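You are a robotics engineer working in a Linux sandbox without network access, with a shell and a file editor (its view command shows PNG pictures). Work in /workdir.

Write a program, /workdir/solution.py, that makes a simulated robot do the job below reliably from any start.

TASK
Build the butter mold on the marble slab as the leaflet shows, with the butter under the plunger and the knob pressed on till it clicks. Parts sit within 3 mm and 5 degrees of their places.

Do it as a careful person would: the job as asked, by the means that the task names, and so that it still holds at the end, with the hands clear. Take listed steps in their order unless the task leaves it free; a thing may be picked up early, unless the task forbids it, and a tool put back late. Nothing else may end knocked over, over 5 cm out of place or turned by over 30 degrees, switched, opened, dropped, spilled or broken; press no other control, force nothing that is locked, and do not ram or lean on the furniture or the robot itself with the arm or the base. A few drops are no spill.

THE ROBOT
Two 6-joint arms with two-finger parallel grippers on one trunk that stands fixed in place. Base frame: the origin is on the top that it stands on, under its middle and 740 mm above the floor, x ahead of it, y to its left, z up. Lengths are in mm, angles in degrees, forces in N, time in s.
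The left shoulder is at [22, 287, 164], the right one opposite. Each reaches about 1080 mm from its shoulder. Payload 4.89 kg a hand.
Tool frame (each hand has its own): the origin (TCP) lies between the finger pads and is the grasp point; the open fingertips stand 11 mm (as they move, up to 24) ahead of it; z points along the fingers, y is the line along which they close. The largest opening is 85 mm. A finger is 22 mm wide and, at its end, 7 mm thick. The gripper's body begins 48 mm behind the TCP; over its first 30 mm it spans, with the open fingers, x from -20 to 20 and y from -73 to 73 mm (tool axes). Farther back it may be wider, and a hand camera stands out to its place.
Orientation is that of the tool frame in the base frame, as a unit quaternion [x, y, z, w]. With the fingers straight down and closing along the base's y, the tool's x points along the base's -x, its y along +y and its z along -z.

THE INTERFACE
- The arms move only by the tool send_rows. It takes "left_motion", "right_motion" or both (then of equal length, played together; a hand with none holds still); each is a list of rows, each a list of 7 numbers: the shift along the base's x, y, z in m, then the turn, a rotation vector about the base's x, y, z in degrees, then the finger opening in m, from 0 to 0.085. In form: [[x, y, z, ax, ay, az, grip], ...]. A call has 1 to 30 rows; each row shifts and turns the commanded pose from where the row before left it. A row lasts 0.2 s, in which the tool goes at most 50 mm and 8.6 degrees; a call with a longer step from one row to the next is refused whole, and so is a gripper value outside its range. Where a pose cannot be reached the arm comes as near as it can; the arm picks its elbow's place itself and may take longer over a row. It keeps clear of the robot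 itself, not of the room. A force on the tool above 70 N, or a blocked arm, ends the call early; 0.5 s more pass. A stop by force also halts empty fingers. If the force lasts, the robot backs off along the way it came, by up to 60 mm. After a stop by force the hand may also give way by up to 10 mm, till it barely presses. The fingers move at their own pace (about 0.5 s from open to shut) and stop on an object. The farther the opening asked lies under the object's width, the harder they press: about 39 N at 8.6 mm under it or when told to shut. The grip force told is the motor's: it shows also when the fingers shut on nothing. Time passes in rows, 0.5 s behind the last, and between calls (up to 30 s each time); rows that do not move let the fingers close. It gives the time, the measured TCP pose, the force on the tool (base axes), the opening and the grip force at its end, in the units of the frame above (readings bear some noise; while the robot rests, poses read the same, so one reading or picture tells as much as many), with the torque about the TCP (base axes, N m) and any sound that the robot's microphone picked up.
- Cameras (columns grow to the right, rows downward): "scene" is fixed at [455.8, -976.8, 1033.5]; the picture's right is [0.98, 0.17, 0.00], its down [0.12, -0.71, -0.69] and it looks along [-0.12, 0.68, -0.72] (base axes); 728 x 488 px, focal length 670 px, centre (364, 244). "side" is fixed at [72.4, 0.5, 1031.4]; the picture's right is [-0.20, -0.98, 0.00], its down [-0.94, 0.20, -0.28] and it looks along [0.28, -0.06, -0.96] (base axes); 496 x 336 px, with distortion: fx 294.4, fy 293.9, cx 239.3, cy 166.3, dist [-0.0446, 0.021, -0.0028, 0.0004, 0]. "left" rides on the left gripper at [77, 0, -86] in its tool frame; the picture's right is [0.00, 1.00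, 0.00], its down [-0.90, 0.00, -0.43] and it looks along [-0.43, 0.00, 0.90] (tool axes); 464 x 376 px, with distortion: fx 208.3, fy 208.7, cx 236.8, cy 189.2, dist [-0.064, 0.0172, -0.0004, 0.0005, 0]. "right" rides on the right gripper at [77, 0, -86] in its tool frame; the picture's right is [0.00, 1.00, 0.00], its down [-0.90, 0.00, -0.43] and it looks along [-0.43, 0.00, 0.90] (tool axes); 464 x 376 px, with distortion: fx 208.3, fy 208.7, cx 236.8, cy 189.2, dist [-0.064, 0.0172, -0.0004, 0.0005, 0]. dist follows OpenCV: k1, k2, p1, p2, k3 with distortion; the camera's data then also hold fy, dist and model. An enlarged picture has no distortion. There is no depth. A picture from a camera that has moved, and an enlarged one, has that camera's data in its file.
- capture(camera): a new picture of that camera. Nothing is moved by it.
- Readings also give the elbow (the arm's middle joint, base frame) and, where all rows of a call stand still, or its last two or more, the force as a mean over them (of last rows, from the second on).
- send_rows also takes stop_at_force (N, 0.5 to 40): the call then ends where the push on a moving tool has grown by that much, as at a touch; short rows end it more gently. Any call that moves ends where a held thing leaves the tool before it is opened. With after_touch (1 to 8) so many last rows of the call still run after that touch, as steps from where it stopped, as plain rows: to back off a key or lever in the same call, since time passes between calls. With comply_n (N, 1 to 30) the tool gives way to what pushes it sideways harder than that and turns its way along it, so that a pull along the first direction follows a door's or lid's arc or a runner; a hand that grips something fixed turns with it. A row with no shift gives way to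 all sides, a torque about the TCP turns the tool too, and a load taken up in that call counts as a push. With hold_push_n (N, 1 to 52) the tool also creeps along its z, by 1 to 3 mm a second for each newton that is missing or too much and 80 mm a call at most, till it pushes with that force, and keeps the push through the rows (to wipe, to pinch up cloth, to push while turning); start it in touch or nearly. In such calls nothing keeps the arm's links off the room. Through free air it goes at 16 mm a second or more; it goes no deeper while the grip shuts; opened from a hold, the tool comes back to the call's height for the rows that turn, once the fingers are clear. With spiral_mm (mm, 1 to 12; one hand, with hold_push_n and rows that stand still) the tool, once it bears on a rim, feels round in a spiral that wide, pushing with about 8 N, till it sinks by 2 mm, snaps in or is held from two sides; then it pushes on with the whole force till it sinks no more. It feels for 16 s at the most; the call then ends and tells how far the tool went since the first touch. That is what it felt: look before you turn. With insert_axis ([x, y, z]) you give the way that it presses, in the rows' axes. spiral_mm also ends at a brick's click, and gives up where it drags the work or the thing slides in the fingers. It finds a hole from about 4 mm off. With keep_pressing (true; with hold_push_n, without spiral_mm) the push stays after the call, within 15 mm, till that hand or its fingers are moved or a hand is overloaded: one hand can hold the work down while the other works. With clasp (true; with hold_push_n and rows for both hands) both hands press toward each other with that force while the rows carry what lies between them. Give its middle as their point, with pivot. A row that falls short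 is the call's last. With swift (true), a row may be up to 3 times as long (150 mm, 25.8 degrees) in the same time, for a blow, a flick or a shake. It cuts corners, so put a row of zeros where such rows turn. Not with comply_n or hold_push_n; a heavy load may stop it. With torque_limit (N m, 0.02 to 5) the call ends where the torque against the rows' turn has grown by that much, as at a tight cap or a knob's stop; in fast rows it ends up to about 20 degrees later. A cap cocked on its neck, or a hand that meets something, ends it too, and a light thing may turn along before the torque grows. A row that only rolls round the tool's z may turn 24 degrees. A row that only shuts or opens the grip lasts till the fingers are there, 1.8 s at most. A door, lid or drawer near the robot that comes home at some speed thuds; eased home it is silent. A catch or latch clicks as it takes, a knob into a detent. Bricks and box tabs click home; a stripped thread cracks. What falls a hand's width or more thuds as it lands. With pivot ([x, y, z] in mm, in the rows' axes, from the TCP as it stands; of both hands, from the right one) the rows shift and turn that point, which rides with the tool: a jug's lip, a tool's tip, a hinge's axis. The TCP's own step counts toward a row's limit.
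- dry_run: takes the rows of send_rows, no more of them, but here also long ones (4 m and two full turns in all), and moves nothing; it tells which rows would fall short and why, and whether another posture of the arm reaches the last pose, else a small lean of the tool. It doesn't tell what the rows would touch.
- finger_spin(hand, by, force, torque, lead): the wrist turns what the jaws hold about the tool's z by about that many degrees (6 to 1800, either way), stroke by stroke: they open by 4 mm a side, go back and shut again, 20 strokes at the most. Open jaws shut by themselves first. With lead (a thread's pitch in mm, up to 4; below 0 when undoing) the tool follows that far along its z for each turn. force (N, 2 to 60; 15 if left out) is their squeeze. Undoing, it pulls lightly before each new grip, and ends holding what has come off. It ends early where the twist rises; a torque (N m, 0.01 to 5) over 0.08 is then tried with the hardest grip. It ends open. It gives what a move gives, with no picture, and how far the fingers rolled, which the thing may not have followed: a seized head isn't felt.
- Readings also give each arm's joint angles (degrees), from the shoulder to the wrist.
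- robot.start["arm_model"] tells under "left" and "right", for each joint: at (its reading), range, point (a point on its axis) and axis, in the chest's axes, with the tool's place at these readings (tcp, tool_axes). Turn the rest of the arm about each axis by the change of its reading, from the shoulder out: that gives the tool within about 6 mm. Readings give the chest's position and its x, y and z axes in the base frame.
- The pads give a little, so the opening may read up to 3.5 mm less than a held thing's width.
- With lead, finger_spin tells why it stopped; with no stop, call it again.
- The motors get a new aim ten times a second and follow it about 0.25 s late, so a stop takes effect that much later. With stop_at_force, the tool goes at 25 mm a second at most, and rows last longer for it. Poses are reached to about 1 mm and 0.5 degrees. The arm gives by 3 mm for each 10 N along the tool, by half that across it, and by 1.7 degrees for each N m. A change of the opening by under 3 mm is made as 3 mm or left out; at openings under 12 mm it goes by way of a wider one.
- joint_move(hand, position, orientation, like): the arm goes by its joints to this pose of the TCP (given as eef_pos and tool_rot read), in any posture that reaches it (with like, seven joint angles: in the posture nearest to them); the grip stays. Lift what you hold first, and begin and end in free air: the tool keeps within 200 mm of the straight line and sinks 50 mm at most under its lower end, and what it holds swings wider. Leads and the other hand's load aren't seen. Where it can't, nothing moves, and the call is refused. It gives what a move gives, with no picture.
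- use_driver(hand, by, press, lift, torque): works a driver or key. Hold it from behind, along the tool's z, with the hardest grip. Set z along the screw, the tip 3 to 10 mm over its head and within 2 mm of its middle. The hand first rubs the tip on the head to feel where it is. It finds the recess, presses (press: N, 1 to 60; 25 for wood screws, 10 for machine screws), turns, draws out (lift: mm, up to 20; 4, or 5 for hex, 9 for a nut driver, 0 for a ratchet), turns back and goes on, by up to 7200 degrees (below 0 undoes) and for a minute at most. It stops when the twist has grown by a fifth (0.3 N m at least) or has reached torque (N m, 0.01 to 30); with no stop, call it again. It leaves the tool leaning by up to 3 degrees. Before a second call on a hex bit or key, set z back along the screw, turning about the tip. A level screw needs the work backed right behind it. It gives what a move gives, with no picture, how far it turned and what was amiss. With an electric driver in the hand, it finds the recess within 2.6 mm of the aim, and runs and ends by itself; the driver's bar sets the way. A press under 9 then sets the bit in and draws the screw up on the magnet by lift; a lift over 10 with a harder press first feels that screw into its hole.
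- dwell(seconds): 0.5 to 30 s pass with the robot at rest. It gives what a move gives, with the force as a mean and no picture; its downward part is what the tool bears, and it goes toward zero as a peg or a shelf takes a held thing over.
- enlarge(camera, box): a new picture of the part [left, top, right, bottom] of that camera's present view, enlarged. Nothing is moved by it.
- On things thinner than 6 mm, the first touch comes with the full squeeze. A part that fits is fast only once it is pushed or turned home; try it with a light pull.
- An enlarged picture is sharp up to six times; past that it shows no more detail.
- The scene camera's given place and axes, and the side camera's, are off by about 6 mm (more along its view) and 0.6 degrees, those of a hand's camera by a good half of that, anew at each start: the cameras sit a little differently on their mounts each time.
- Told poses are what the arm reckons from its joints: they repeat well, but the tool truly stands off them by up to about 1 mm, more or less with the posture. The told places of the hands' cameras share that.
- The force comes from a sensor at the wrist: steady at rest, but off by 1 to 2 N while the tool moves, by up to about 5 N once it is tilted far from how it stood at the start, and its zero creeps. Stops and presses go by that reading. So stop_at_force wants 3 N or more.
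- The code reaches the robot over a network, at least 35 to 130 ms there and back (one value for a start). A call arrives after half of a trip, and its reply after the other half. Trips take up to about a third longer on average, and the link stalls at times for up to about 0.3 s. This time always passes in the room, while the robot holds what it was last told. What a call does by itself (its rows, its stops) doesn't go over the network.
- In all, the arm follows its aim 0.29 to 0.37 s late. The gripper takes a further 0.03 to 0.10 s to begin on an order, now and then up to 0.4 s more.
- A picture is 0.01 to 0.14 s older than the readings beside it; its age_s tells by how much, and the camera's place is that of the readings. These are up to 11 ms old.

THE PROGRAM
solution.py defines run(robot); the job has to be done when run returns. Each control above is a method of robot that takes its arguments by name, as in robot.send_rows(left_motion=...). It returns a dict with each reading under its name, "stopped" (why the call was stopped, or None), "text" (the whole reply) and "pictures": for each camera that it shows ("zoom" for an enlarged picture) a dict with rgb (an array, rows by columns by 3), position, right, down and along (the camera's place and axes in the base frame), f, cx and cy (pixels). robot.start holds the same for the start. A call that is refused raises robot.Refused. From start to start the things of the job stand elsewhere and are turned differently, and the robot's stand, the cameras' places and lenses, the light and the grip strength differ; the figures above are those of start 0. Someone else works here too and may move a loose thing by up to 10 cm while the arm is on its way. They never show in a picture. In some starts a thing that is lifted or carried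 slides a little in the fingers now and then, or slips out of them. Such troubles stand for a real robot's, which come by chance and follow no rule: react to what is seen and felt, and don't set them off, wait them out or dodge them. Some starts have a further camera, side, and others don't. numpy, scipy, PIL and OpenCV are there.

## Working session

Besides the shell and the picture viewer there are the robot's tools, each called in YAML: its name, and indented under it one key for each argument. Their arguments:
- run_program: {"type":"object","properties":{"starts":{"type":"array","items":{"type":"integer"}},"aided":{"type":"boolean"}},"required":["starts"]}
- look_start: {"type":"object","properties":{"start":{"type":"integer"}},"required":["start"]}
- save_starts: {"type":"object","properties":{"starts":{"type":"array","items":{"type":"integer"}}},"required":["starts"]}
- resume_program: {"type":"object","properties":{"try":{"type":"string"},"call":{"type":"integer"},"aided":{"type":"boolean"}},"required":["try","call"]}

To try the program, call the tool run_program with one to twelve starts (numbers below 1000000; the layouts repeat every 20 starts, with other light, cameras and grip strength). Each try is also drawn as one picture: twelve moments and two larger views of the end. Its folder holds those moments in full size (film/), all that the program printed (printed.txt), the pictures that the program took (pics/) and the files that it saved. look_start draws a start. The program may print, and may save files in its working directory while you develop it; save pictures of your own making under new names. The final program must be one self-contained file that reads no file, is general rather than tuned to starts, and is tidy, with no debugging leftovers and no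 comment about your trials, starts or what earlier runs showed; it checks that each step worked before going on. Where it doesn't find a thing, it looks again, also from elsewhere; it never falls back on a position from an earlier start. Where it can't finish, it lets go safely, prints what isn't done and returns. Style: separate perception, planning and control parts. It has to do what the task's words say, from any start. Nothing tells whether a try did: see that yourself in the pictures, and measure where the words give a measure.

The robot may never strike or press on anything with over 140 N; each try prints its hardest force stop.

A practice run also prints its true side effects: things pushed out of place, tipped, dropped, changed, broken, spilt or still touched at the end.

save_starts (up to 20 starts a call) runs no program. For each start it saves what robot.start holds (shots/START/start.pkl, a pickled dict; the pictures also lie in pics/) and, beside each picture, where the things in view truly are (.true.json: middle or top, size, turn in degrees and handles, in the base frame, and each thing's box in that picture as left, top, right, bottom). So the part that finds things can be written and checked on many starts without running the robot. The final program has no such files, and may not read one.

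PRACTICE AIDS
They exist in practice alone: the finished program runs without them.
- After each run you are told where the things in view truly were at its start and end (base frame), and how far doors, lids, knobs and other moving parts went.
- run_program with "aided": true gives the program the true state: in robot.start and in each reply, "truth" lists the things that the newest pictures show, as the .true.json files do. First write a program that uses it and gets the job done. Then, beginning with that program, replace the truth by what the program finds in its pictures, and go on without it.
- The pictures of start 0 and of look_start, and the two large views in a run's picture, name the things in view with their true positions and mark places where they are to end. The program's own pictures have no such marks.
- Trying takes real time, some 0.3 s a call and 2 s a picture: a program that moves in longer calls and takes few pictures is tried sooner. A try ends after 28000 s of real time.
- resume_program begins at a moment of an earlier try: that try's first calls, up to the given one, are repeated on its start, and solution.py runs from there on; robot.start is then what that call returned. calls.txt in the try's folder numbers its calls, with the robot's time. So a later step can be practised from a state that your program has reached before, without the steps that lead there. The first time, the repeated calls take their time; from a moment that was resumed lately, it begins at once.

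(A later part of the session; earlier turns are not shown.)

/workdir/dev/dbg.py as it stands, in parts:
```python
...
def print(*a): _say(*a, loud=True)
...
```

View /workdir/runs/046_start98/film.png

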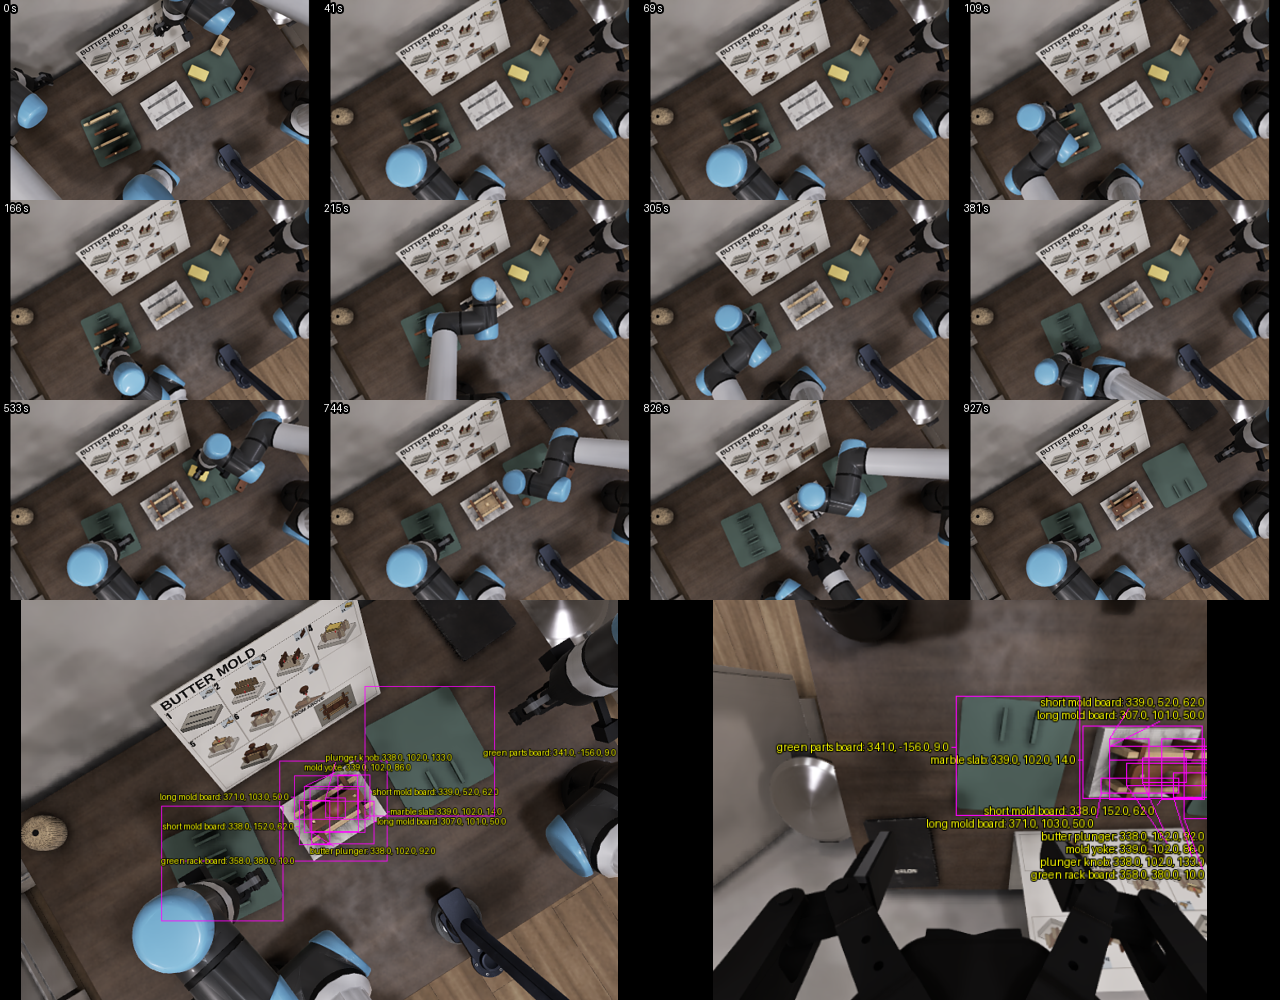

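run_program:
  starts: [1100,1201,1302,1403,1504,1605,1706,1807,1908,2009,2110,2211]

```text
start 1100: the program ran to its end; ended at 811 s after 355 calls; force stops 0; side effects: none; picture: runs/047_start1100/film.png
truly, at the start (base frame, mm): marble slab middle [317.0, -57.0, 14.0], turned -92.0 degrees; long mold board middle [437.0, 214.0, 38.0], turned -93.0 degrees; short mold board middle [383.0, 217.0, 42.0], turned -93.0 degrees; long mold board middle [329.0, 220.0, 38.0], turned -93.0 degrees; short mold board middle [275.0, 223.0, 42.0], turned -93.0 degrees; cold butter block middle [420.0, -265.0, 23.0], turned 19.0 degrees; butter plunger middle [449.0, -412.0, 39.0], turned 28.0 degrees; mold yoke middle [208.0, -354.0, 13.0], turned 122.0 degrees; plunger knob middle [322.0, -252.0, 26.0], turned -88.0 degrees; butter mold leaflet middle [597.0, -40.0, 133.0], turned -90.0 degrees; notebook middle [581.0, -550.0, 7.0], turned -86.0 degrees; green rack board middle [356.0, 219.0, 10.0], turned -93.0 degrees; green parts board middle [326.0, -297.0, 9.0], turned -88.0 degrees
truly, at the end (base frame, mm): marble slab middle [317.0, -57.0, 14.0], turned -92.0 degrees; long mold board middle [285.0, -57.0, 50.0], turned -92.0 degrees; short mold board middle [319.0, -8.0, 62.0], turned -2.0 degrees; long mold board middle [349.0, -59.0, 50.0], turned -92.0 degrees; short mold board middle [316.0, -108.0, 62.0], turned -2.0 degrees; cold butter block middle [318.0, -58.0, 43.0], turned 89.0 degrees; butter plunger middle [318.0, -57.0, 92.0], turned 88.0 degrees; mold yoke middle [318.0, -58.0, 86.0], turned -92.0 degrees; plunger knob middle [318.0, -57.0, 133.0], turned -47.0 degrees; green parts board middle [326.0, -297.0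, 9.0], turned -88.0 degrees; green rack board middle [354.0, 219.0, 10.0], turned -93.0 degrees; butter mold leaflet middle [597.0, -40.0, 133.0], turned -90.0 degrees
[197   426] Trying again: the butter has slid in the fingers.
[203   446] Trying again: the butter has slid in the fingers.
[355   811] The butter mold is built.
[355   811] END built 8

start 1201: the program ran to its end; ended at 810 s after 359 calls; force stops 0; side effects: none; picture: runs/047_start1201/film.png
truly, at the start (base frame, mm): marble slab middle [281.0, 60.0, 14.0], turned -97.0 degrees; long mold board middle [379.0, 349.0, 38.0], turned -84.0 degrees; short mold board middle [326.0, 344.0, 42.0], turned -84.0 degrees; long mold board middle [272.0, 338.0, 38.0], turned -84.0 degrees; short mold board middle [218.0, 333.0, 42.0], turned -84.0 degrees; cold butter block middle [345.0, -165.0, 23.0], turned -179.0 degrees; butter plunger middle [393.0, -273.0, 40.0], turned -7.0 degrees; mold yoke middle [184.0, -288.0, 14.0], turned 160.0 degrees; plunger knob middle [356.0, -89.0, 26.0], turned 151.0 degrees; butter mold leaflet middle [536.0, 93.0, 133.0], turned -90.0 degrees; ball of twine middle [576.0, 610.0, 35.0], turned -160.0 degrees; green rack board middle [299.0, 341.0, 10.0], turned -84.0 degrees; green parts board middle [266.0, -188.0, 9.0], turned -90.0 degrees
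truly, at the end (base frame, mm): marble slab middle [281.0, 60.0, 14.0], turned -97.0 degrees; long mold board middle [250.0, 63.0, 50.0], turned 83.0 degrees; short mold board middle [288.0, 110.0, 62.0], turned 173.0 degrees; long mold board middle [314.0, 56.0, 50.0], turned 83.0 degrees; short mold board middle [276.0, 10.0, 62.0], turned -6.0 degrees; cold butter block middle [281.0, 60.0, 43.0], turned -94.0 degrees; butter plunger middle [283.0, 60.0, 92.0], turned 83.0 degrees; mold yoke middle [283.0, 59.0, 86.0], turned 83.0 degrees; plunger knob middle [283.0, 60.0, 133.0], turned -173.0 degrees; green rack board middle [297.0, 341.0, 10.0], turned -84.0 degrees; green parts board middle [266.0, -188.0, 9.0], turned -90.0 degrees; butter mold leaflet middle [536.0, 93.0, 133.0], turned -90.0 degrees
[218   480] Trying again: the butter has slid in the fingers.
[359   810] The butter mold is built.
[359   810] END built 8

start 1302: the program ran to its end; ended at 775 s after 351 calls; force stops 0; side effects: none; picture: runs/047_start1302/film.png
truly, at the start (base frame, mm): marble slab middle [255.0, 94.0, 14.0], turned -89.0 degrees; long mold board middle [365.0, 310.0, 38.0], turned -96.0 degrees; short mold board middle [312.0, 316.0, 42.0], turned -96.0 degrees; long mold board middle [258.0, 321.0, 38.0], turned -96.0 degrees; short mold board middle [204.0, 327.0, 42.0], turned -96.0 degrees; cold butter block middle [343.0, -204.0, 23.0], turned -17.0 degrees; butter plunger middle [300.0, -295.0, 41.0], turned 103.0 degrees; mold yoke middle [173.0, -149.0, 24.0], turned 90.0 degrees; plunger knob middle [261.0, -143.0, 26.0], turned -154.0 degrees; green rack board middle [285.0, 318.0, 10.0], turned -96.0 degrees; butter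 mold leaflet middle [539.0, 111.0, 133.0], turned -87.0 degrees; ball of twine middle [576.0, 610.0, 35.0], turned -160.0 degrees; green parts board middle [267.0, -172.0, 9.0], turned -100.0 degrees; notebook middle [531.0, -450.0, 7.0], turned -86.0 degrees
truly, at the end (base frame, mm): marble slab middle [255.0, 94.0, 14.0], turned -89.0 degrees; long mold board middle [223.0, 93.0, 50.0], turned 91.0 degrees; short mold board middle [254.0, 143.0, 62.0], turned -179.0 degrees; long mold board middle [287.0, 94.0, 50.0], turned 91.0 degrees; short mold board middle [257.0, 43.0, 62.0], turned 1.0 degrees; cold butter block middle [255.0, 94.0, 43.0], turned 91.0 degrees; butter plunger middle [255.0, 93.0, 92.0], turned 91.0 degrees; mold yoke middle [255.0, 94.0, 86.0], turned 92.0 degrees; plunger knob middle [255.0, 93.0, 133.0], turned -130.0 degrees; green rack board middle [284.0, 318.0, 10.0], turned -96.0 degrees; green parts board middle [267.0, -172.0, 9.0], turned -100.0 degrees; butter mold leaflet middle [539.0, 111.0, 133.0], turned -87.0 degrees
[351   775] The butter mold is built.
[351   775] END built 8

start 1403: the program ran to its end; ended at 607 s after 268 calls; force stops 0; side effects: none; picture: runs/047_start1403/film.png
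truly, at the start (base frame, mm): marble slab middle [315.0, 25.0, 14.0], turned -78.0 degrees; long mold board middle [417.0, 270.0, 38.0], turned -101.0 degrees; short mold board middle [364.0, 280.0, 42.0], turned -101.0 degrees; long mold board middle [311.0, 290.0, 38.0], turned -101.0 degrees; short mold board middle [258.0, 300.0, 42.0], turned -101.0 degrees; cold butter block middle [392.0, -166.0, 23.0], turned -78.0 degrees; butter plunger middle [365.0, -339.0, 42.0], turned 140.0 degrees; mold yoke middle [204.0, -284.0, 16.0], turned -33.0 degrees; plunger knob middle [234.0, -145.0, 26.0], turned -14.0 degrees; butter mold leaflet middle [591.0, -28.0, 133.0], turned -90.0 degrees; green rack board middle [337.0, 285.0, 10.0], turned -101.0 degrees; green parts board middle [335.0, -234.0, 9.0], turned -78.0 degrees; ball of twine middle [626.0, 560.0, 35.0], turned -160.0 degrees
truly, at the end (base frame, mm): marble slab middle [313.0, 26.0, 14.0], turned -79.0 degrees; long mold board middle [281.0, 19.0, 50.0], turned 101.0 degrees; short mold board middle [304.0, 74.0, 62.0], turned -169.0 degrees; long mold board middle [344.0, 31.0, 50.0], turned 100.0 degrees; short mold board middle [322.0, -24.0, 62.0], turned -170.0 degrees; cold butter block middle [392.0, -166.0, 23.0], turned -78.0 degrees; butter plunger middle [365.0, -339.0, 42.0], turned 140.0 degrees; mold yoke middle [204.0, -284.0, 16.0], turned -33.0 degrees; plunger knob middle [234.0, -145.0, 26.0], turned -14.0 degrees; green parts board middle [335.0, -234.0, 9.0], turned -78.0 degrees; green rack board middle [336.0, 285.0, 10.0], turned -101.0 degrees; butter mold leaflet middle [591.0, -28.0, 133.0], turned -90.0 degrees
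[178   389] Trying again: the short board has slid in the fingers.
[195   433] Trying again: the short board is not in its place yet.
[204   454] Trying again: the short board is not in its place yet.
[211   472] Trying again: the short board is not in its place yet.
[218   485] Trying again: the short board is not in its place yet.
[225   501] Trying again: the short board is not in its place yet.
[232   519] Trying again: the short board is not in its place yet.
[239   534] Trying again: the short board is not in its place yet.
[246   551] Trying again: the short board is not in its place yet.
[253   566] Trying again: the short board is not in its place yet.
[260   582] Trying again: the short board is not in its place yet.
[267   598] Trying again: the short board is not in its place yet.
[267   598] Stopped: the same step went wrong too often.
[268   606] Not done: the second short board is not in its place; the butter is not in its place; the plunger is not in its place; the yoke is not in its place; the knob is not in its place; the knob is not pressed on.
[268   606] END built 3

start 1504: the program ran to its end; ended at 842 s after 382 calls; force stops 0; side effects: none; picture: runs/047_start1504/film.png
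truly, at the start (base frame, mm): marble slab middle [259.0, 60.0, 14.0], turned -94.0 degrees; long mold board middle [368.0, 332.0, 38.0], turned -92.0 degrees; short mold board middle [314.0, 334.0, 42.0], turned -92.0 degrees; long mold board middle [260.0, 335.0, 38.0], turned -92.0 degrees; short mold board middle [206.0, 337.0, 42.0], turned -92.0 degrees; cold butter block middle [359.0, -193.0, 23.0], turned 56.0 degrees; butter plunger middle [393.0, -291.0, 42.0], turned -2.0 degrees; mold yoke middle [195.0, -170.0, 22.0], turned -13.0 degrees; plunger knob middle [257.0, -69.0, 17.0], turned -41.0 degrees; butter mold leaflet middle [545.0, 30.0, 133.0], turned -86.0 degrees; green rack board middle [287.0, 334.0, 10.0], turned -92.0 degrees; green parts board middle [303.0, -194.0, 9.0], turned -88.0 degrees; ball of twine middle [576.0, 610.0, 35.0], turned -160.0 degrees
truly, at the end (base frame, mm): marble slab middle [258.0, 62.0, 14.0], turned -95.0 degrees; long mold board middle [226.0, 64.0, 50.0], turned 85.0 degrees; short mold board middle [263.0, 111.0, 62.0], turned 175.0 degrees; long mold board middle [290.0, 59.0, 50.0], turned 85.0 degrees; short mold board middle [254.0, 12.0, 62.0], turned -5.0 degrees; cold butter block middle [258.0, 61.0, 43.0], turned 86.0 degrees; butter plunger middle [259.0, 61.0, 92.0], turned 85.0 degrees; mold yoke middle [259.0, 61.0, 86.0], turned -95.0 degrees; plunger knob middle [259.0, 61.0, 133.0], turned -125.0 degrees; green rack board middle [287.0, 334.0, 10.0], turned -92.0 degrees; green parts board middle [303.0, -194.0, 9.0], turned -88.0 degrees
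[236   507] Trying again: the fingers did not close on the butter.
[239   511] gone ['butter'] # 65
[382   842] The butter mold is built.
[382   842] END built 8

start 1605: the program ran to its end; ended at 719 s after 320 calls; force stops 0; side effects: none; picture: runs/047_start1605/film.png
truly, at the start (base frame, mm): marble slab middle [325.0, 61.0, 14.0], turned -83.0 degrees; long mold board middle [430.0, 337.0, 38.0], turned -92.0 degrees; short mold board middle [376.0, 339.0, 42.0], turned -92.0 degrees; long mold board middle [322.0, 340.0, 38.0], turned -92.0 degrees; short mold board middle [268.0, 342.0, 42.0], turned -92.0 degrees; cold butter block middle [427.0, -167.0, 23.0], turned -39.0 degrees; butter plunger middle [442.0, -292.0, 42.0], turned 77.0 degrees; mold yoke middle [240.0, -273.0, 14.0], turned -73.0 degrees; plunger knob middle [294.0, -120.0, 26.0], turned 36.0 degrees; butter mold leaflet middle [595.0, 65.0, 133.0], turned -89.0 degrees; green parts board middle [346.0, -195.0, 9.0], turned -90.0 degrees; green rack board middle [349.0, 339.0, 10.0], turned -92.0 degrees; notebook middle [581.0, -450.0, 7.0], turned -86.0 degrees
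truly, at the end (base frame, mm): marble slab middle [325.0, 61.0, 14.0], turned -83.0 degrees; long mold board middle [294.0, 58.0, 50.0], turned 97.0 degrees; short mold board middle [319.0, 111.0, 62.0], turned -173.0 degrees; long mold board middle [357.0, 65.0, 50.0], turned 97.0 degrees; short mold board middle [332.0, 11.0, 62.0], turned -174.0 degrees; cold butter block middle [325.0, 61.0, 43.0], turned 96.0 degrees; butter plunger middle [326.0, 60.0, 92.0], turned 97.0 degrees; mold yoke middle [326.0, 61.0, 86.0], turned -83.0 degrees; plunger knob middle [326.0, 60.0, 133.0], turned 61.0 degrees; green rack board middle [350.0, 339.0, 10.0], turned -91.0 degrees; green parts board middle [347.0, -195.0, 9.0], turned -90.0 degrees
[320   719] The butter mold is built.
[320   719] END built 8

start 1706: the program ran to its end; ended at 717 s after 315 calls; force stops 0; side effects: none; picture: runs/047_start1706/film.png
truly, at the start (base frame, mm): marble slab middle [287.0, 89.0, 14.0], turned -85.0 degrees; long mold board middle [360.0, 310.0, 38.0], turned -92.0 degrees; short mold board middle [306.0, 312.0, 42.0], turned -92.0 degrees; long mold board middle [252.0, 313.0, 38.0], turned -92.0 degrees; short mold board middle [198.0, 315.0, 42.0], turned -92.0 degrees; cold butter block middle [366.0, -145.0, 23.0], turned 121.0 degrees; butter plunger middle [282.0, -315.0, 42.0], turned -105.0 degrees; mold yoke middle [120.0, -161.0, 6.0], turned -121.0 degrees; plunger knob middle [276.0, -170.0, 26.0], turned -102.0 degrees; green rack board middle [279.0, 312.0, 10.0], turned -92.0 degrees; butter mold leaflet middle [538.0, 80.0, 133.0], turned -90.0 degrees; ball of twine middle [576.0, 610.0, 35.0], turned -160.0 degrees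; green parts board middle [269.0, -214.0, 9.0], turned -102.0 degrees; notebook middle [531.0, -450.0, 7.0], turned -86.0 degrees
truly, at the end (base frame, mm): marble slab middle [287.0, 89.0, 14.0], turned -85.0 degrees; long mold board middle [256.0, 86.0, 50.0], turned 95.0 degrees; short mold board middle [284.0, 139.0, 62.0], turned -175.0 degrees; long mold board middle [319.0, 92.0, 50.0], turned 95.0 degrees; short mold board middle [292.0, 39.0, 62.0], turned 5.0 degrees; cold butter block middle [286.0, 88.0, 43.0], turned -85.0 degrees; butter plunger middle [287.0, 91.0, 92.0], turned -85.0 degrees; mold yoke middle [288.0, 90.0, 86.0], turned -85.0 degrees; plunger knob middle [287.0, 91.0, 133.0], turned -69.0 degrees; green rack board middle [279.0, 313.0, 10.0], turned -92.0 degrees; green parts board middle [269.0, -214.0, 9.0], turned -102.0 degrees; butter mold leaflet middle [538.0, 80.0, 133.0], turned -90.0 degrees
[315   717] The butter mold is built.
[315   717] END built 8

start 1807: the program ran to its end; ended at 755 s after 326 calls; force stops 0; side effects: none; picture: runs/047_start1807/film.png
truly, at the start (base frame, mm): marble slab middle [256.0, 18.0, 14.0], turned -108.0 degrees; long mold board middle [391.0, 289.0, 38.0], turned -90.0 degrees; short mold board middle [337.0, 290.0, 42.0], turned -90.0 degrees; long mold board middle [283.0, 290.0, 38.0], turned -90.0 degrees; short mold board middle [229.0, 290.0, 42.0], turned -90.0 degrees; cold butter block middle [398.0, -152.0, 23.0], turned 100.0 degrees; butter plunger middle [321.0, -339.0, 42.0], turned -92.0 degrees; mold yoke middle [138.0, -242.0, 6.0], turned 71.0 degrees; plunger knob middle [288.0, -229.0, 26.0], turned -101.0 degrees; butter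 mold leaflet middle [554.0, 27.0, 133.0], turned -91.0 degrees; ball of twine middle [576.0, 560.0, 35.0], turned -160.0 degrees; green rack board middle [310.0, 290.0, 10.0], turned -90.0 degrees; green parts board middle [296.0, -245.0, 9.0], turned -90.0 degrees
truly, at the end (base frame, mm): marble slab middle [256.0, 18.0, 14.0], turned -108.0 degrees; long mold board middle [226.0, 28.0, 50.0], turned 72.0 degrees; short mold board middle [272.0, 66.0, 62.0], turned 162.0 degrees; long mold board middle [287.0, 8.0, 50.0], turned 72.0 degrees; short mold board middle [241.0, -30.0, 62.0], turned -18.0 degrees; cold butter block middle [257.0, 18.0, 43.0], turned 73.0 degrees; butter plunger middle [258.0, 19.0, 92.0], turned -108.0 degrees; mold yoke middle [257.0, 18.0, 86.0], turned 72.0 degrees; plunger knob middle [258.0, 19.0, 133.0], turned -73.0 degrees; green parts board middle [296.0, -245.0, 9.0], turned -90.0 degrees; green rack board middle [311.0, 290.0, 10.0], turned -90.0 degrees
[326   755] The butter mold is built.
[326   755] END built 8

start 1908: the program ran to its end; ended at 830 s after 371 calls; force stops 0; side effects: none; picture: runs/047_start1908/film.png
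truly, at the start (base frame, mm): marble slab middle [270.0, 83.0, 14.0], turned -95.0 degrees; long mold board middle [377.0, 319.0, 38.0], turned -98.0 degrees; short mold board middle [324.0, 327.0, 42.0], turned -98.0 degrees; long mold board middle [270.0, 334.0, 38.0], turned -98.0 degrees; short mold board middle [217.0, 342.0, 42.0], turned -98.0 degrees; cold butter block middle [262.0, -102.0, 22.0], turned 178.0 degrees; butter plunger middle [314.0, -278.0, 42.0], turned 134.0 degrees; mold yoke middle [121.0, -236.0, 10.0], turned -118.0 degrees; plunger knob middle [271.0, -173.0, 26.0], turned -84.0 degrees; butter mold leaflet middle [548.0, 86.0, 133.0], turned -93.0 degrees; green rack board middle [297.0, 331.0, 10.0], turned -98.0 degrees; green parts board middle [278.0, -217.0, 9.0], turned -84.0 degrees; ball of twine middle [576.0, 610.0, 35.0], turned -160.0 degrees
truly, at the end (base frame, mm): marble slab middle [270.0, 83.0, 14.0], turned -95.0 degrees; long mold board middle [238.0, 86.0, 50.0], turned 85.0 degrees; short mold board middle [275.0, 132.0, 62.0], turned 174.0 degrees; long mold board middle [302.0, 79.0, 50.0], turned 85.0 degrees; short mold board middle [265.0, 32.0, 62.0], turned -6.0 degrees; cold butter block middle [270.0, 83.0, 43.0], turned -96.0 degrees; butter plunger middle [271.0, 83.0, 92.0], turned -95.0 degrees; mold yoke middle [270.0, 83.0, 86.0], turned -96.0 degrees; plunger knob middle [271.0, 83.0, 133.0], turned -50.0 degrees; green rack board middle [299.0, 330.0, 10.0], turned -98.0 degrees; green parts board middle [278.0, -217.0, 9.0], turned -84.0 degrees; butter mold leaflet middle [548.0, 86.0, 133.0], turned -93.0 degrees
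[204   434] gone ['butter'] # 50
[371   830] The butter mold is built.
[371   830] END built 8

start 2009: the program ran to its end; ended at 779 s after 359 calls; force stops 0; side effects: none; picture: runs/047_start2009/film.png
truly, at the start (base frame, mm): marble slab middle [321.0, 119.0, 14.0], turned -84.0 degrees; long mold board middle [407.0, 395.0, 38.0], turned -78.0 degrees; short mold board middle [355.0, 383.0, 42.0], turned -78.0 degrees; long mold board middle [302.0, 372.0, 38.0], turned -78.0 degrees; short mold board middle [249.0, 360.0, 42.0], turned -78.0 degrees; cold butter block middle [371.0, -106.0, 23.0], turned -81.0 degrees; butter plunger middle [389.0, -261.0, 42.0], turned -83.0 degrees; mold yoke middle [242.0, -242.0, 14.0], turned 15.0 degrees; plunger knob middle [299.0, -104.0, 26.0], turned 55.0 degrees; butter mold leaflet middle [599.0, 90.0, 133.0], turned -90.0 degrees; green rack board middle [328.0, 378.0, 10.0], turned -78.0 degrees; ball of twine middle [626.0, 660.0, 35.0], turned -160.0 degrees; green parts board middle [311.0, -172.0, 9.0], turned -81.0 degrees; notebook middle [581.0, -400.0, 7.0], turned -86.0 degrees
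truly, at the end (base frame, mm): marble slab middle [321.0, 119.0, 14.0], turned -84.0 degrees; long mold board middle [289.0, 116.0, 50.0], turned 96.0 degrees; short mold board middle [316.0, 169.0, 62.0], turned -174.0 degrees; long mold board middle [354.0, 122.0, 50.0], turned 96.0 degrees; short mold board middle [327.0, 69.0, 62.0], turned 6.0 degrees; cold butter block middle [321.0, 118.0, 43.0], turned -86.0 degrees; butter plunger middle [323.0, 120.0, 92.0], turned 96.0 degrees; mold yoke middle [322.0, 119.0, 86.0], turned 96.0 degrees; plunger knob middle [323.0, 120.0, 133.0], turned 71.0 degrees; green rack board middle [327.0, 377.0, 10.0], turned -78.0 degrees; green parts board middle [311.0, -171.0, 9.0], turned -81.0 degrees
[234   498] Trying again: the right hand was stopped on its way.
[234   498] Trying again: the plunger slipped out of the fingers.
[253   543] Trying again: the right hand was stopped on its way.
[253   543] Trying again: the plunger slipped out of the fingers.
[359   779] The butter mold is built.
[359   779] END built 8

start 2110: the program ran to its end; ended at 794 s after 354 calls; force stops 0; side effects: none; picture: runs/047_start2110/film.png
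truly, at the start (base frame, mm): marble slab middle [246.0, 17.0, 14.0], turned -97.0 degrees; long mold board middle [322.0, 264.0, 38.0], turned -84.0 degrees; short mold board middle [269.0, 258.0, 42.0], turned -84.0 degrees; long mold board middle [215.0, 252.0, 38.0], turned -84.0 degrees; short mold board middle [161.0, 246.0, 42.0], turned -84.0 degrees; cold butter block middle [282.0, -189.0, 23.0], turned -128.0 degrees; butter plunger middle [359.0, -357.0, 42.0], turned 172.0 degrees; mold yoke middle [96.0, -281.0, 15.0], turned 180.0 degrees; plunger knob middle [143.0, -128.0, 18.0], turned 124.0 degrees; butter mold leaflet middle [505.0, 9.0, 133.0], turned -91.0 degrees; green parts board middle [261.0, -264.0, 9.0], turned -94.0 degrees; green rack board middle [242.0, 255.0, 10.0], turned -84.0 degrees
truly, at the end (base frame, mm): marble slab middle [246.0, 17.0, 14.0], turned -97.0 degrees; long mold board middle [214.0, 21.0, 50.0], turned -97.0 degrees; short mold board middle [252.0, 67.0, 62.0], turned -7.0 degrees; long mold board middle [278.0, 13.0, 50.0], turned -97.0 degrees; short mold board middle [240.0, -33.0, 62.0], turned -8.0 degrees; cold butter block middle [246.0, 17.0, 43.0], turned -99.0 degrees; butter plunger middle [246.0, 16.0, 92.0], turned -97.0 degrees; mold yoke middle [246.0, 16.0, 86.0], turned -97.0 degrees; plunger knob middle [246.0, 16.0, 133.0], turned 134.0 degrees; green parts board middle [261.0, -264.0, 9.0], turned -94.0 degrees; green rack board middle [243.0, 255.0, 10.0], turned -84.0 degrees; butter mold leaflet middle [505.0, 9.0, 133.0], turned -91.0 degrees
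[354   794] The butter mold is built.
[354   794] END built 8

start 2211: the program ran to its end; ended at 733 s after 334 calls; force stops 0; side effects: none; picture: runs/047_start2211/film.png
truly, at the start (base frame, mm): marble slab middle [342.0, 41.0, 14.0], turned -87.0 degrees; long mold board middle [441.0, 314.0, 38.0], turned -87.0 degrees; short mold board middle [387.0, 312.0, 42.0], turned -87.0 degrees; long mold board middle [333.0, 309.0, 38.0], turned -87.0 degrees; short mold board middle [279.0, 306.0, 42.0], turned -87.0 degrees; cold butter block middle [430.0, -231.0, 23.0], turned -171.0 degrees; butter plunger middle [421.0, -370.0, 40.0], turned -126.0 degrees; mold yoke middle [171.0, -230.0, 6.0], turned -48.0 degrees; plunger knob middle [339.0, -118.0, 18.0], turned -71.0 degrees; butter mold leaflet middle [603.0, -27.0, 133.0], turned -91.0 degrees; ball of twine middle [626.0, 560.0, 35.0], turned -160.0 degrees; green rack board middle [360.0, 310.0, 10.0], turned -87.0 degrees; green parts board middle [346.0, -245.0, 9.0], turned -90.0 degrees
truly, at the end (base frame, mm): marble slab middle [342.0, 41.0, 14.0], turned -87.0 degrees; long mold board middle [309.0, 39.0, 50.0], turned 93.0 degrees; short mold board middle [338.0, 91.0, 62.0], turned -177.0 degrees; long mold board middle [373.0, 42.0, 50.0], turned 93.0 degrees; short mold board middle [344.0, -9.0, 62.0], turned -177.0 degrees; cold butter block middle [342.0, 41.0, 43.0], turned -86.0 degrees; butter plunger middle [341.0, 41.0, 92.0], turned -87.0 degrees; mold yoke middle [340.0, 40.0, 86.0], turned -87.0 degrees; plunger knob middle [341.0, 41.0, 133.0], turned -57.0 degrees; green parts board middle [346.0, -245.0, 9.0], turned -90.0 degrees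; green rack board middle [357.0, 310.0, 10.0], turned -87.0 degrees
[334   733] The butter mold is built.
[334   733] END built 8
```

```bash
cd /workdir; awk -F'[][ ]+' '$2>=75 && $2<=212' runs/047_start1403/log.txt | grep -v "fingers\|plan_pick" | cut -c1-200
```

```text
[ 75   139]   feel left free left [-0.85  1.23 -1.73] F [ 0.2  0.9 -0.6] 
[ 77   139]   measure long board 0.87 off [ 1.4   0.81 13.4  -0.06 -0.13  0.09] # 23 0.6s 
[ 78   141]   feel left free left [-0.12  1.27 -0.9 ] F [ 0.5  0.9 -0.4] 
[ 80   141]   measure long board 0.86 off [ 1.1  -0.31 13.23 -0.17 -0.06  0.13] # 24 0.6s 
[ 81   142]   feel left free left [-0.08  1.06 -1.34] F [ 0.8  0.6 -0.2] 
[ 82   144]   feel left stop left [-0.36  0.05 -8.34] F [0.5 0.5 0.6] 
[ 83   147]   ease left [284.3  17.6  77.9] F [1.1 1.7 3.4] 
[ 84   148]   feel left stop left [-0.3  -0.4  -6.64] F [ 1.1 -0.6 -0.8] 
[ 85   148]       >> send_rows None ['the left tool went since the first touch: [-0.7, 2.0, -1.3]']
[ 85   165]   spiral left [283.6  19.4  72.4] F [0.8 7.4 6.8] 
[ 86   166]   feel left free left [ 0.1   0.1  -1.44] F [1. 8. 9.] 
[ 90   170]   measure long board 0.92 off [-1.81 -1.01  0.26  0.14  0.06 -1.52] # 25 0.6s 
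[ 90   170] STATE 1 built
[100   195]   fit long board 0.92 [311.  290.5  36.7] [79.2  0.1 -0. ] # 26 1.1s locate
[104   206]   fit long board 0.97 [311.  291.5  36.7] [79.2 -0.5  0.1] # 27 0.2s confirm_unmoved
[105   209]   feel left free left [ 0.56  1.11 -0.69] F [-0.1  0.4 -0.1] 
[111   236]   fit slab 0.38 [315.3  25.3  14. ] [102.2  -0.   -0. ] # 28 0.6s confirm_slab
[111   236]   fit slab 0.77 [312.1  26.6  14. ] [100.7  -0.   -0. ] # 29 1.6s locate
[113   236]   measure long board 0.87 off [ 0.09 -0.22 64.28 -0.59 -0.18  0.03] # 30 0.8s 
[114   242]   feel left free left [ 1.11 -1.43  0.42] F [ 0.3 -0.7 -0.6] 
[116   242]   measure long board 0.88 off [-1.34 -0.95 11.69 -0.01 -0.02  0.03] # 31 0.7s 
[117   244]   feel left free left [ 1.2  -1.13  0.11] F [-0.1 -0.1 -0.8] 
[118   245]   feel left stop left [ -0.24  -0.11 -10.09] F [0.5 0.1 0.2] 
[119   248]   ease left [345.1  34.1  79.9] F [1.  1.5 7.1] 
[120   249]   feel left stop left [ 0.    0.   -9.79] F [ 1.  -0.1  0.9] 
[121   249]       >> send_rows stopped in row 3 (left hand): it sank and bears again, or is held from two sides; the commanded pose is now the measured one ['the left tool went since the first touch: 
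[121   253]   spiral left [344.5  32.1  73.9] F [ 0.3 -0.1 -0.1]  hand): it sank and bears again, or is held from two sides; the comm
[122   254]   feel left stop left [ 0.    0.   -3.69] F [0.3 0.5 0.5] 
[126   257]   measure long board 0.91 off [ 0.17 -1.17  0.31  0.22 -0.14 -1.7 ] # 32 0.6s 
[126   257] STATE 2 built
[135   283]   fit short board 0.86 [363.2 280.8  41.3] [79.2 -0.   0.1] # 33 1.0s locate
[139   297]   fit short board 0.82 [364.2 281.7  41.5] [79.2 -0.3 -0. ] # 34 0.1s confirm_unmoved
[140   301]   feel left free left [ 1.18  1.49 -1.43] F [-0.1  0.   0. ] 
[145   318]   fit slab 0.52 [315.3  25.3  14. ] [102.2  -0.   -0. ] # 35 0.5s confirm_slab
[145   318]   fit slab 0.83 [312.3  25.6  14. ] [100.8  -0.   -0. ] # 36 0.7s locate
[147   318]   measure short board 0.79 off [ 1.83 -0.79 96.35  0.16 -0.02  0.3 ] # 37 0.9s 
[148   322]   feel left free left [0.14 0.37 0.45] F [0.2 0.  0.2] 
[150   322]   measure short board 0.78 off [-0.34 -0.25 55.85  0.29 -0.05  0.15] # 38 1.6s 
[151   325]   feel left free left [ 0.11  0.62 -0.05] F [0.  0.1 0.2] 
[152   331]   feel left stop left [ -0.21   0.4  -25.85] F [ 0.8  0.  -0.6] 
[153   333]   ease left [302.5  74.2  76.9] F [ 0.4  0.1 -0.2] 
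[154   335]   feel left stop left [-0.4  -0.1  -2.95] F [0.2 0.5 1. ] 
[158   338]   measure short board 0.73 off [0.07 0.06 0.52 0.49 0.12 0.43] # 39 1.6s 
[158   338] STATE 3 built
[167   361]   fit short board 0.80 [256.5 301.4  41.1] [79.  -0.1  0.2] # 40 1.0s locate
[170   369]   fit short board 0.82 [257.  302.4  41.1] [79.  -0.6  0.1] # 41 0.2s confirm_unmoved
[171   373]   feel left free left [-0.77  0.36  0.24] F [0.3 0.1 0.3] 
[176   389]   fit slab 0.34 [315.3  25.3  14. ] [102.2  -0.   -0. ] # 42 0.7s confirm_slab
[176   389]   fit slab 0.56 [312.8  25.3  14. ] [100.8  -0.   -0. ] # 43 1.7s locate
[178   389]   measure short board 0.81 off [ 0.32  0.14 82.45  0.3  -0.98 -0.09] # 44 6.9s 
[183   412]   fit slab 0.32 [315.3  25.3  14. ] [102.2  -0.   -0. ] # 45 0.6s confirm_slab
[183   412]   fit slab 0.58 [312.6  25.   14. ] [100.7  -0.   -0. ] # 46 1.5s locate
[185   412]   measure short board 0.78 off [ 0.09 -0.33 95.95 -0.15  0.41 -0.17] # 47 1.5s 
[186   419]   feel left free left [-0.14  0.07 -0.35] F [-0.6  0.4 -0.3] 
[188   419]   measure short board 0.81 off [ 0.44 -0.2  56.16  0.13 -0.15 -0.15] # 48 1.0s 
[189   421]   feel left free left [-0.36  0.35 -0.36] F [-0.3  0.3  0.1] 
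[191   430]   feel left stop left [ 0.21  0.38 -2.36] F [-0.5  0.6  0.9] 
[195   433]   measure short board 0.76 off [ 0.2  -0.36 -0.    0.05 -0.22 -0.27] # 49 1.8s 
[195   433] Trying again: the short board is not in its place yet.
[204   454]   fit short board 0.64 [321.8 -23.7  61.4] [10.3  0.1  0.2] # 50 1.9s locate
[204   454]   fit short board 0.64 [321.8 -23.7  61.4] [10.3  0.1  0.2] # 51 1.8s locate
[204   454] Trying again: the short board is not in its place yet.
[211   472]   fit short board 0.75 [321.7 -23.7  61.7] [10.5 -0.1 -0. ] # 52 1.8s locate
[211   472] Trying again: the short board is not in its place yet.
```

```bash
cd /workdir; grep -H "spiral\|ease" runs/04[467]_start*/log.txt | cut -c6-200
```

```text
044_start80/log.txt:[ 76   133]   ease left [284.7 -56.5  71.9] F [-0.3  2.3  5.2] 
044_start80/log.txt:[137   278]   ease left [320.4  -7.4  90.8] F [0.3 0.4 0.9] 
044_start80/log.txt:[168   358]   ease left [ 320.2 -107.6   92.7] F [0.  0.6 0.9] 
044_start81/log.txt:[105   185]   ease left [249.4  62.8  77.9] F [-2.3 -0.1  5.8] 
044_start81/log.txt:[107   189]   spiral left [248.5  63.9  71.5] F [-0.4 -0.1  0.5]  hand): it sank and bears again, or is held from two sides; the comm
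044_start81/log.txt:[141   278]   ease left [311.8  55.4  70.7] F [-0.3 -0.2  1.5] 
044_start82/log.txt:[ 93   174]   ease left [223.5  93.1  73.7] F [-0.6 -3.1  4.8] 
044_start82/log.txt:[ 95   184]   spiral left [223.   94.4  69.7] F [ 0.1 -1.4  0.2]  hand): it sank and bears again, or is held from two sides; the comm
044_start82/log.txt:[158   348]   ease left [251.5 143.5  93.2] F [0.  0.5 0.5] 
044_start82/log.txt:[189   426]   ease left [260.4  43.5  93.4] F [ 2.1  0.8 -1.2] 
044_start82/log.txt:[340   812]   ease right [256.7  94.6 150.6] F [-0.7 -0.4  6.5] 
044_start83/log.txt:[115   218]   ease left [346.7  31.6  78.3] F [ 2.2  0.9 -0.1] 
044_start83/log.txt:[147   292]   ease left [305.   73.8  89.2] F [ 0.  -0.2  0. ] 
044_start83/log.txt:[178   363]   ease left [326.1 -24.3  75.7] F [-0.2 -0.9  0.2] 
044_start84/log.txt:[104   175]   ease left [226.3  64.7  74.2] F [0.  2.5 6.7] 
044_start84/log.txt:[165   323]   ease left [261.2 110.4 107.9] F [-0.6 -0.2  0.3] 
044_start84/log.txt:[203   423]   ease left [264.9  10.8 112.8] F [-0.8 -0.4  0.1] 
044_start84/log.txt:[349   744]   ease left [259.7  56.4 107.1] F [-0.5  0.3 -0.6] 
044_start85/log.txt:[133   266]   ease left [357.2  67.1  73. ] F [-2.1  2.8  4.3] 
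044_start86/log.txt:[107   175]   ease left [255.9  85.4  73.6] F [-3.2 -0.4  0.7] 
044_start86/log.txt:[204   420]   ease left [300.6  39.7  88.5] F [0.7 0.5 1.2] 
044_start86/log.txt:[418   889]   ease right [289.   90.6 152.3] F [-0.4 -1.4  5.9] 
044_start87/log.txt:[ 77   145]   ease left [225.9  28.7  72.2] F [-1.6  1.9  7.2] 
044_start87/log.txt:[112   238]   ease left [287.2   9.9  78.3] F [-1.  -0.3  5.4] 
044_start87/log.txt:[114   257]   spiral left [284.7  10.9  71.5] F [3.2 4.7 8.2] 
044_start87/log.txt:[303   690]   ease right [257.9  20.3 151.8] F [-2.4 -1.7  5.5] 
044_start88/log.txt:[ 77   143]   ease left [238.6  84.8  71.1] F [-1.1  0.6  5.7] 
044_start88/log.txt:[141   297]   ease left [277.1 133.1  81.3] F [-0.1 -0.8 -0.4] 
044_start88/log.txt:[172   367]   ease left [269.9  32.   85.3] F [-0.2  0.1 -0.2] 
044_start89/log.txt:[ 88   157]   ease left [289.7 117.5  75.1] F [-0.6  0.8  4.6] 
044_start89/log.txt:[124   242]   ease left [353.3 121.8  71.7] F [0.4 1.4 5.9] 
044_start89/log.txt:[188   389]   ease left [337.7  70.9  90.1] F [ 0.9 -0.5  0.9] 
044_start89/log.txt:[339   744]   ease right [322.6 120.6 152.3] F [ 0.3 -0.5  5.9] 
046_start90/log.txt:[100   164]   ease left [214.6  22.4  71.8] F [-1.5  1.5  7.7] 
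046_start90/log.txt:[132   240]   ease left [278.   13.1  72.9] F [-2.1  0.   7.1] 
046_start90/log.txt:[166   323]   ease left [248.8  68.3  81.3] F [-0.3 -1.2  0.5] 
046_start90/log.txt:[197   398]   ease left [243.6 -32.6  78.9] F [-0.3  0.9 -0.1] 
046_start90/log.txt:[323   733]   ease left [247.2  16.9 151.8] F [-0.3 -0.2  6.1] 
046_start91/log.txt:[ 81   146]   ease left [309.2  40.   71.2] F [ 0.  -1.1  4.4] 
046_start91/log.txt:[114   228]   ease left [372.9  43.2  73.5] F [-0.4  0.4  3.2] 
046_start91/log.txt:[180   386]   ease left [343.2  -8.5  89.3] F [-0.6 -0.5 -0.2] 
046_start92/log.txt:[114   234]   ease left [295.4  80.5  71.6] F [-0.4 -1.3  4.3] 
046_start92/log.txt:[146   311]   ease left [261.3 126.2 106. ] F [ 0.1 -0.8 -0.6] 
046_start92/log.txt:[177   393]   ease left [273.2  26.4  79.5] F [-0.8 -0.1  0.4] 
046_start92/log.txt:[314   728]   ease right [264.8  77.2 150.8] F [-0.7  0.2  6.2] 
046_start93/log.txt:[116   215]   ease left [290.1  47.6  75.7] F [-0.8  2.1  3.8] 
046_start93/log.txt:[148   289]   ease left [243.3  93.8  87.1] F [ 0.1 -0.4  0. ] 
046_start93/log.txt:[179   362]   ease left [276.8  -2.1  80.8] F [-0.4 -0.2 -0.5] 
046_start94/log.txt:[104   186]   ease left [232.9  84.8  85.9] F [-1.5 -0.6  5.9] 
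046_start94/log.txt:[141   281]   ease left [296.3  79.   73.4] F [-0.1 -0.8  0.4] 
046_start94/log.txt:[174   370]   ease left [269.  132.4  90.2] F [-1.  -0.4  0.7] 
046_start94/log.txt:[206   452]   ease right [255.5  32.3  84. ] F [ 1.1 -0.5 -0.5] 
046_start95/log.txt:[ 76   128]   ease left [234.4 -30.   77.7] F [-2.9  1.2  5.2] 
046_start95/log.txt:[ 78   132]   spiral left [234.4 -29.9  71.8] F [-1.   0.5 -0.3]  hand): it sank and bears again, or is held from two sides; the comm
046_start95/log.txt:[109   202]   ease left [297.3 -40.8  72.3] F [-0.4  0.9  2.9] 
046_start95/log.txt:[140   272]   ease left [274.9  13.6 102.8] F [-0.5  1.7  0.7] 
046_start95/log.txt:[142   282]   spiral left [275.8  15.8  72.6] F [-0.4 -1.5  0.1]  hand): it sank and bears again, or is held from two sides; the comm
046_start96/log.txt:[158   329]   ease left [263.8  88.1  81.7] F [-0.6  0.   0.9] 
046_start96/log.txt:[189   399]   ease left [260.2 -12.4  97.6] F [-1.8  2.1  6.4] 
046_start96/log.txt:[191   404]   spiral left [260.7 -12.   74.2] F [-0.9  1.   1.1]  hand): it sank and bears again, or is held from two sides; the comm
046_start97/log.txt:[109   195]   ease left [233.2  81.9  75.2] F [-0.1  2.   3.7] 
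046_start97/log.txt:[111   214]   spiral left [231.6  82.5  70.8] F [1.3 5.1 8.9] 
046_start97/log.txt:[144   301]   ease left [293.8  67.   76.4] F [-4.4  0.7  8.9] 
046_start97/log.txt:[146   309]   spiral left [292.   67.7  70.2] F [ 0.  -1.4 -0.1]  hand): it sank and bears again, or is held from two sides; the comm
046_start97/log.txt:[178   394]   ease left [275.2 123.2  90.5] F [-0.2  0.5 -0.5] 
046_start97/log.txt:[209   465]   ease left [259.5  23.9  83. ] F [-0.6  0.6 -1.6] 
046_start98/log.txt:[ 83   142]   ease left [307.3 102.3  73.7] F [-1.3  1.1  6.2] 
046_start98/log.txt:[166   343]   ease left [337.  151.7  89.3] F [0.1 0.3 0. ] 
046_start98/log.txt:[227   489]   ease right [347.1  51.8  87.4] F [ 0.4 -0.7  0.2] 
046_start99/log.txt:[159   319]   ease left [275.7 126.4 101.9] F [ 0.6 -0.1  0.2] 
047_start1100/log.txt:[ 77   133]   ease left [285.1 -55.4  74. ] F [-1.2  3.3  5.3] 
047_start1100/log.txt:[ 79   141]   spiral left [284.6 -56.5  70.5] F [0.1 1.  0. ]  hand): it sank and bears again, or is held from two sides; the comm
047_start1100/log.txt:[110   214]   ease left [349.2 -57.7  70.6] F [-2.5  2.   8.7] 
047_start1100/log.txt:[142   294]   ease left [318.   -7.5  75.7] F [-0.3  0.2 -0.1] 
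047_start1100/log.txt:[337   773]   ease right [316.6 -56.9 150.4] F [-0.8 -0.4  7.3] 
047_start1201/log.txt:[193   421]   ease left [284.3  10.2  82.3] F [ 0.3 -1.  -1.9] 
047_start1201/log.txt:[351   792]   ease right [282.5  60.4 152.1] F [-0.6 -0.4  6.9] 
047_start1302/log.txt:[ 90   158]   ease left [223.7  92.8  76.4] F [-0.7  2.5  5.3] 
047_start1302/log.txt:[ 92   166]   spiral left [222.3  92.8  71.3] F [ 0.8 -0.1  0.3]  hand): it sank and bears again, or is held from two sides; the comm
047_start1302/log.txt:[131   251]   ease left [286.8  95.1  78.3] F [-0.9  1.   7.5] 
047_start1302/log.txt:[133   260]   spiral left [288.9  95.3  70.3] F [-0.4  0.4  3.6]  hand): it sank and bears again, or is held from two sides; the comm
047_start1302/log.txt:[165   338]   ease left [253.1 142.8  95.5] F [-1.2  1.2  6.5] 
047_start1302/log.txt:[167   344]   spiral left [252.  143.2  71.8] F [0.5 0.4 1. ]  hand): it sank and bears again, or is held from two sides; the comm
047_start1403/log.txt:[ 83   147]   ease left [284.3  17.6  77.9] F [1.1 1.7 3.4] 
047_start1403/log.txt:[ 85   165]   spiral left [283.6  19.4  72.4] F [0.8 7.4 6.8] 
047_start1403/log.txt:[119   248]   ease left [345.1  34.1  79.9] F [1.  1.5 7.1] 
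047_start1403/log.txt:[121   253]   spiral left [344.5  32.1  73.9] F [ 0.3 -0.1 -0.1]  hand): it sank and bears again, or is held from two sides; the comm
047_start1403/log.txt:[153   333]   ease left [302.5  74.2  76.9] F [ 0.4  0.1 -0.2] 
047_start1504/log.txt:[117   199]   ease left [226.9  60.5  78.2] F [-2.9  1.3  7.5] 
047_start1504/log.txt:[119   218]   spiral left [227.8  64.4  71.3] F [-14.   -5.2  11.3] 
047_start1504/log.txt:[182   382]   ease left [263.7 111.4  99.4] F [-0.4  4.6  8.4] 
047_start1504/log.txt:[213   456]   ease left [258.7  11.   97.6] F [-2.5  1.9  6.8] 
047_start1504/log.txt:[215   462]   spiral left [258.2  11.4  74.1] F [-1.4 -0.2  1. ]  hand): it sank and bears again, or is held from two sides; the comm
047_start1605/log.txt:[ 79   141]   ease left [293.5  58.3  71.6] F [-2.   1.9  5. ] 
047_start1605/log.txt:[141   296]   ease left [318.7 111.2  74.6] F [-0.2 -0.4 -0.6] 
047_start1605/log.txt:[173   373]   ease left [321.6  11.1  88.2] F [-0.5  0.1 -1.1] 
047_start1605/log.txt:[270   607]   ease right [325.1  66.4 106.3] F [-0.8  0.1  3.7] 
047_start1706/log.txt:[ 78   147]   ease left [255.9  86.7  73.7] F [-1.4 -0.2  0. ] 
047_start1706/log.txt:[111   234]   ease left [319.3  90.8  70.9] F [-0.9  0.7  7.4] 
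047_start1706/log.txt:[143   314]   ease left [284.5 139.   82.7] F [ 0.   0.7 -0.3] 
047_start1807/log.txt:[ 77   155]   ease left [226.3  29.   72.2] F [-0.5 -0.6  4.1] 
047_start1807/log.txt:[110   243]   ease left [287.6   9.8  74.8] F [ 0.1 -0.5  0. ] 
047_start1807/log.txt:[308   715]   ease right [257.7  19.6 152.1] F [-1.4 -1.9  7.2] 
047_start1908/log.txt:[ 88   160]   ease left [238.1  85.9  72.8] F [0.2 0.7 5.7] 
047_start1908/log.txt:[129   253]   ease left [302.3  79.7  78.3] F [-1.9  2.9  5.9] 
047_start1908/log.txt:[131   257]   spiral left [301.5  79.9  72.3] F [-0.4  0.3  1.5]  hand): it sank and bears again, or is held from two sides; the comm
047_start1908/log.txt:[163   338]   ease left [271.5 132.9  91. ] F [-0.4 -0.2  0.9] 
047_start1908/log.txt:[194   415]   ease left [270.   32.4  93. ] F [-0.3  2.5  1. ] 
047_start2009/log.txt:[ 83   149]   ease left [289.1 116.4  72.8] F [-0.9  0.8  4.5] 
047_start2009/log.txt:[147   301]   ease left [315.9 168.7  88.7] F [ 0.  -0.3  0. ] 
047_start2009/log.txt:[341   742]   ease right [323.2 120.  152.7] F [-0.1  0.4  6.8] 
047_start2110/log.txt:[129   232]   ease left [277.   11.1  71.7] F [-0.7  2.3  2.9] 
047_start2110/log.txt:[161   310]   ease left [251.4  66.5  82.4] F [-0.3 -0.3  0.7] 
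047_start2110/log.txt:[193   392]   ease left [244.  -33.4  93.4] F [-0.7  0.  -0.8] 
047_start2110/log.txt:[335   756]   ease left [246.9  16.  151.9] F [-0.2 -0.1  5.1] 
047_start2211/log.txt:[ 80   147]   ease left [309.2  38.9  71.7] F [ 0.  -0.4  9.7] 
047_start2211/log.txt:[115   233]   ease left [372.7  43.4  72. ] F [-1.5  1.4  5.5] 
047_start2211/log.txt:[178   388]   ease left [341.8  -9.5  75.2] F [ 0.4  0.7 -0.4] 
```

```bash
cd /workdir; python3 - <<'E'
import re,glob,numpy as np
n=0
for f in sorted(glob.glob('runs/0[34]*/log.txt')):
    L=open(f).read().splitlines()
    for a,b in zip(L,L[1:]):
        if 'confirm_slab' in a:
            n+=1
            if 'fit slab' in b and 'locate' in b:
                g=lambda s:[float(x) for x in re.findall(r'-?\d+\.?\d*',s.split('fit slab')[1])[:5]]
                A,B=g(a),g(b)
                if B[0]>A[0]+.08: print(f[5:-8],a[:11],A[0],B[0],np.round(np.subtract(B[1:3],A[1:3]),1),round((B[4]-A[4]+90)%180-90,1))
print(n)
E
```

```text
033_start65 [184   384] 0.49 0.61 [ 0.  -1.6] -0.2
038_start65 [150   291] 0.08 0.51 [-45.1  59.3] -12.2
038_start65 [189   394] 0.49 0.62 [ 0.2 -1.8] -0.3
038_start65 [294   633] 0.45 0.83 [-3.8 -2.9] 0.2
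038_start65 [334   731] 0.09 0.48 [ 21.6 -30. ] 7.9
039_start76 [178   377] 0.58 0.75 [ 0.3 -2.1] -0.1
039_start76 [253   583] 0.6 0.75 [-0.4 -2.2] 0.1
039_start76 [312   716] 0.58 0.72 [ 0.1 -2.4] 0.1
044_start80 [129   261] 0.65 0.75 [ 0.2 -1.1] -0.1
044_start80 [160   342] 0.5 0.59 [ 0.4 -1.8] 0.0
046_start97 [232   522] 0.52 0.81 [-2.7  2.3] -0.8
046_start97 [264   593] 0.53 0.68 [-1.1  0.9] -0.8
046_start97 [298   675] 0.46 0.6 [-1.   0.8] -0.9
046_start97 [342   784] 0.58 0.68 [-2.2  0.8] -0.5
047_start1403 [111   236] 0.38 0.77 [-3.2  1.3] -1.5
047_start1403 [145   318] 0.52 0.83 [-3.   0.3] -1.4
047_start1403 [176   389] 0.34 0.56 [-2.5  0. ] -1.4
047_start1403 [183   412] 0.32 0.58 [-2.7 -0.3] -1.5
047_start1504 [298   651] 0.66 0.76 [0.8 1.4] -0.5
047_start1504 [358   799] 0.59 0.67 [0.7 1.6] -0.6
452
```

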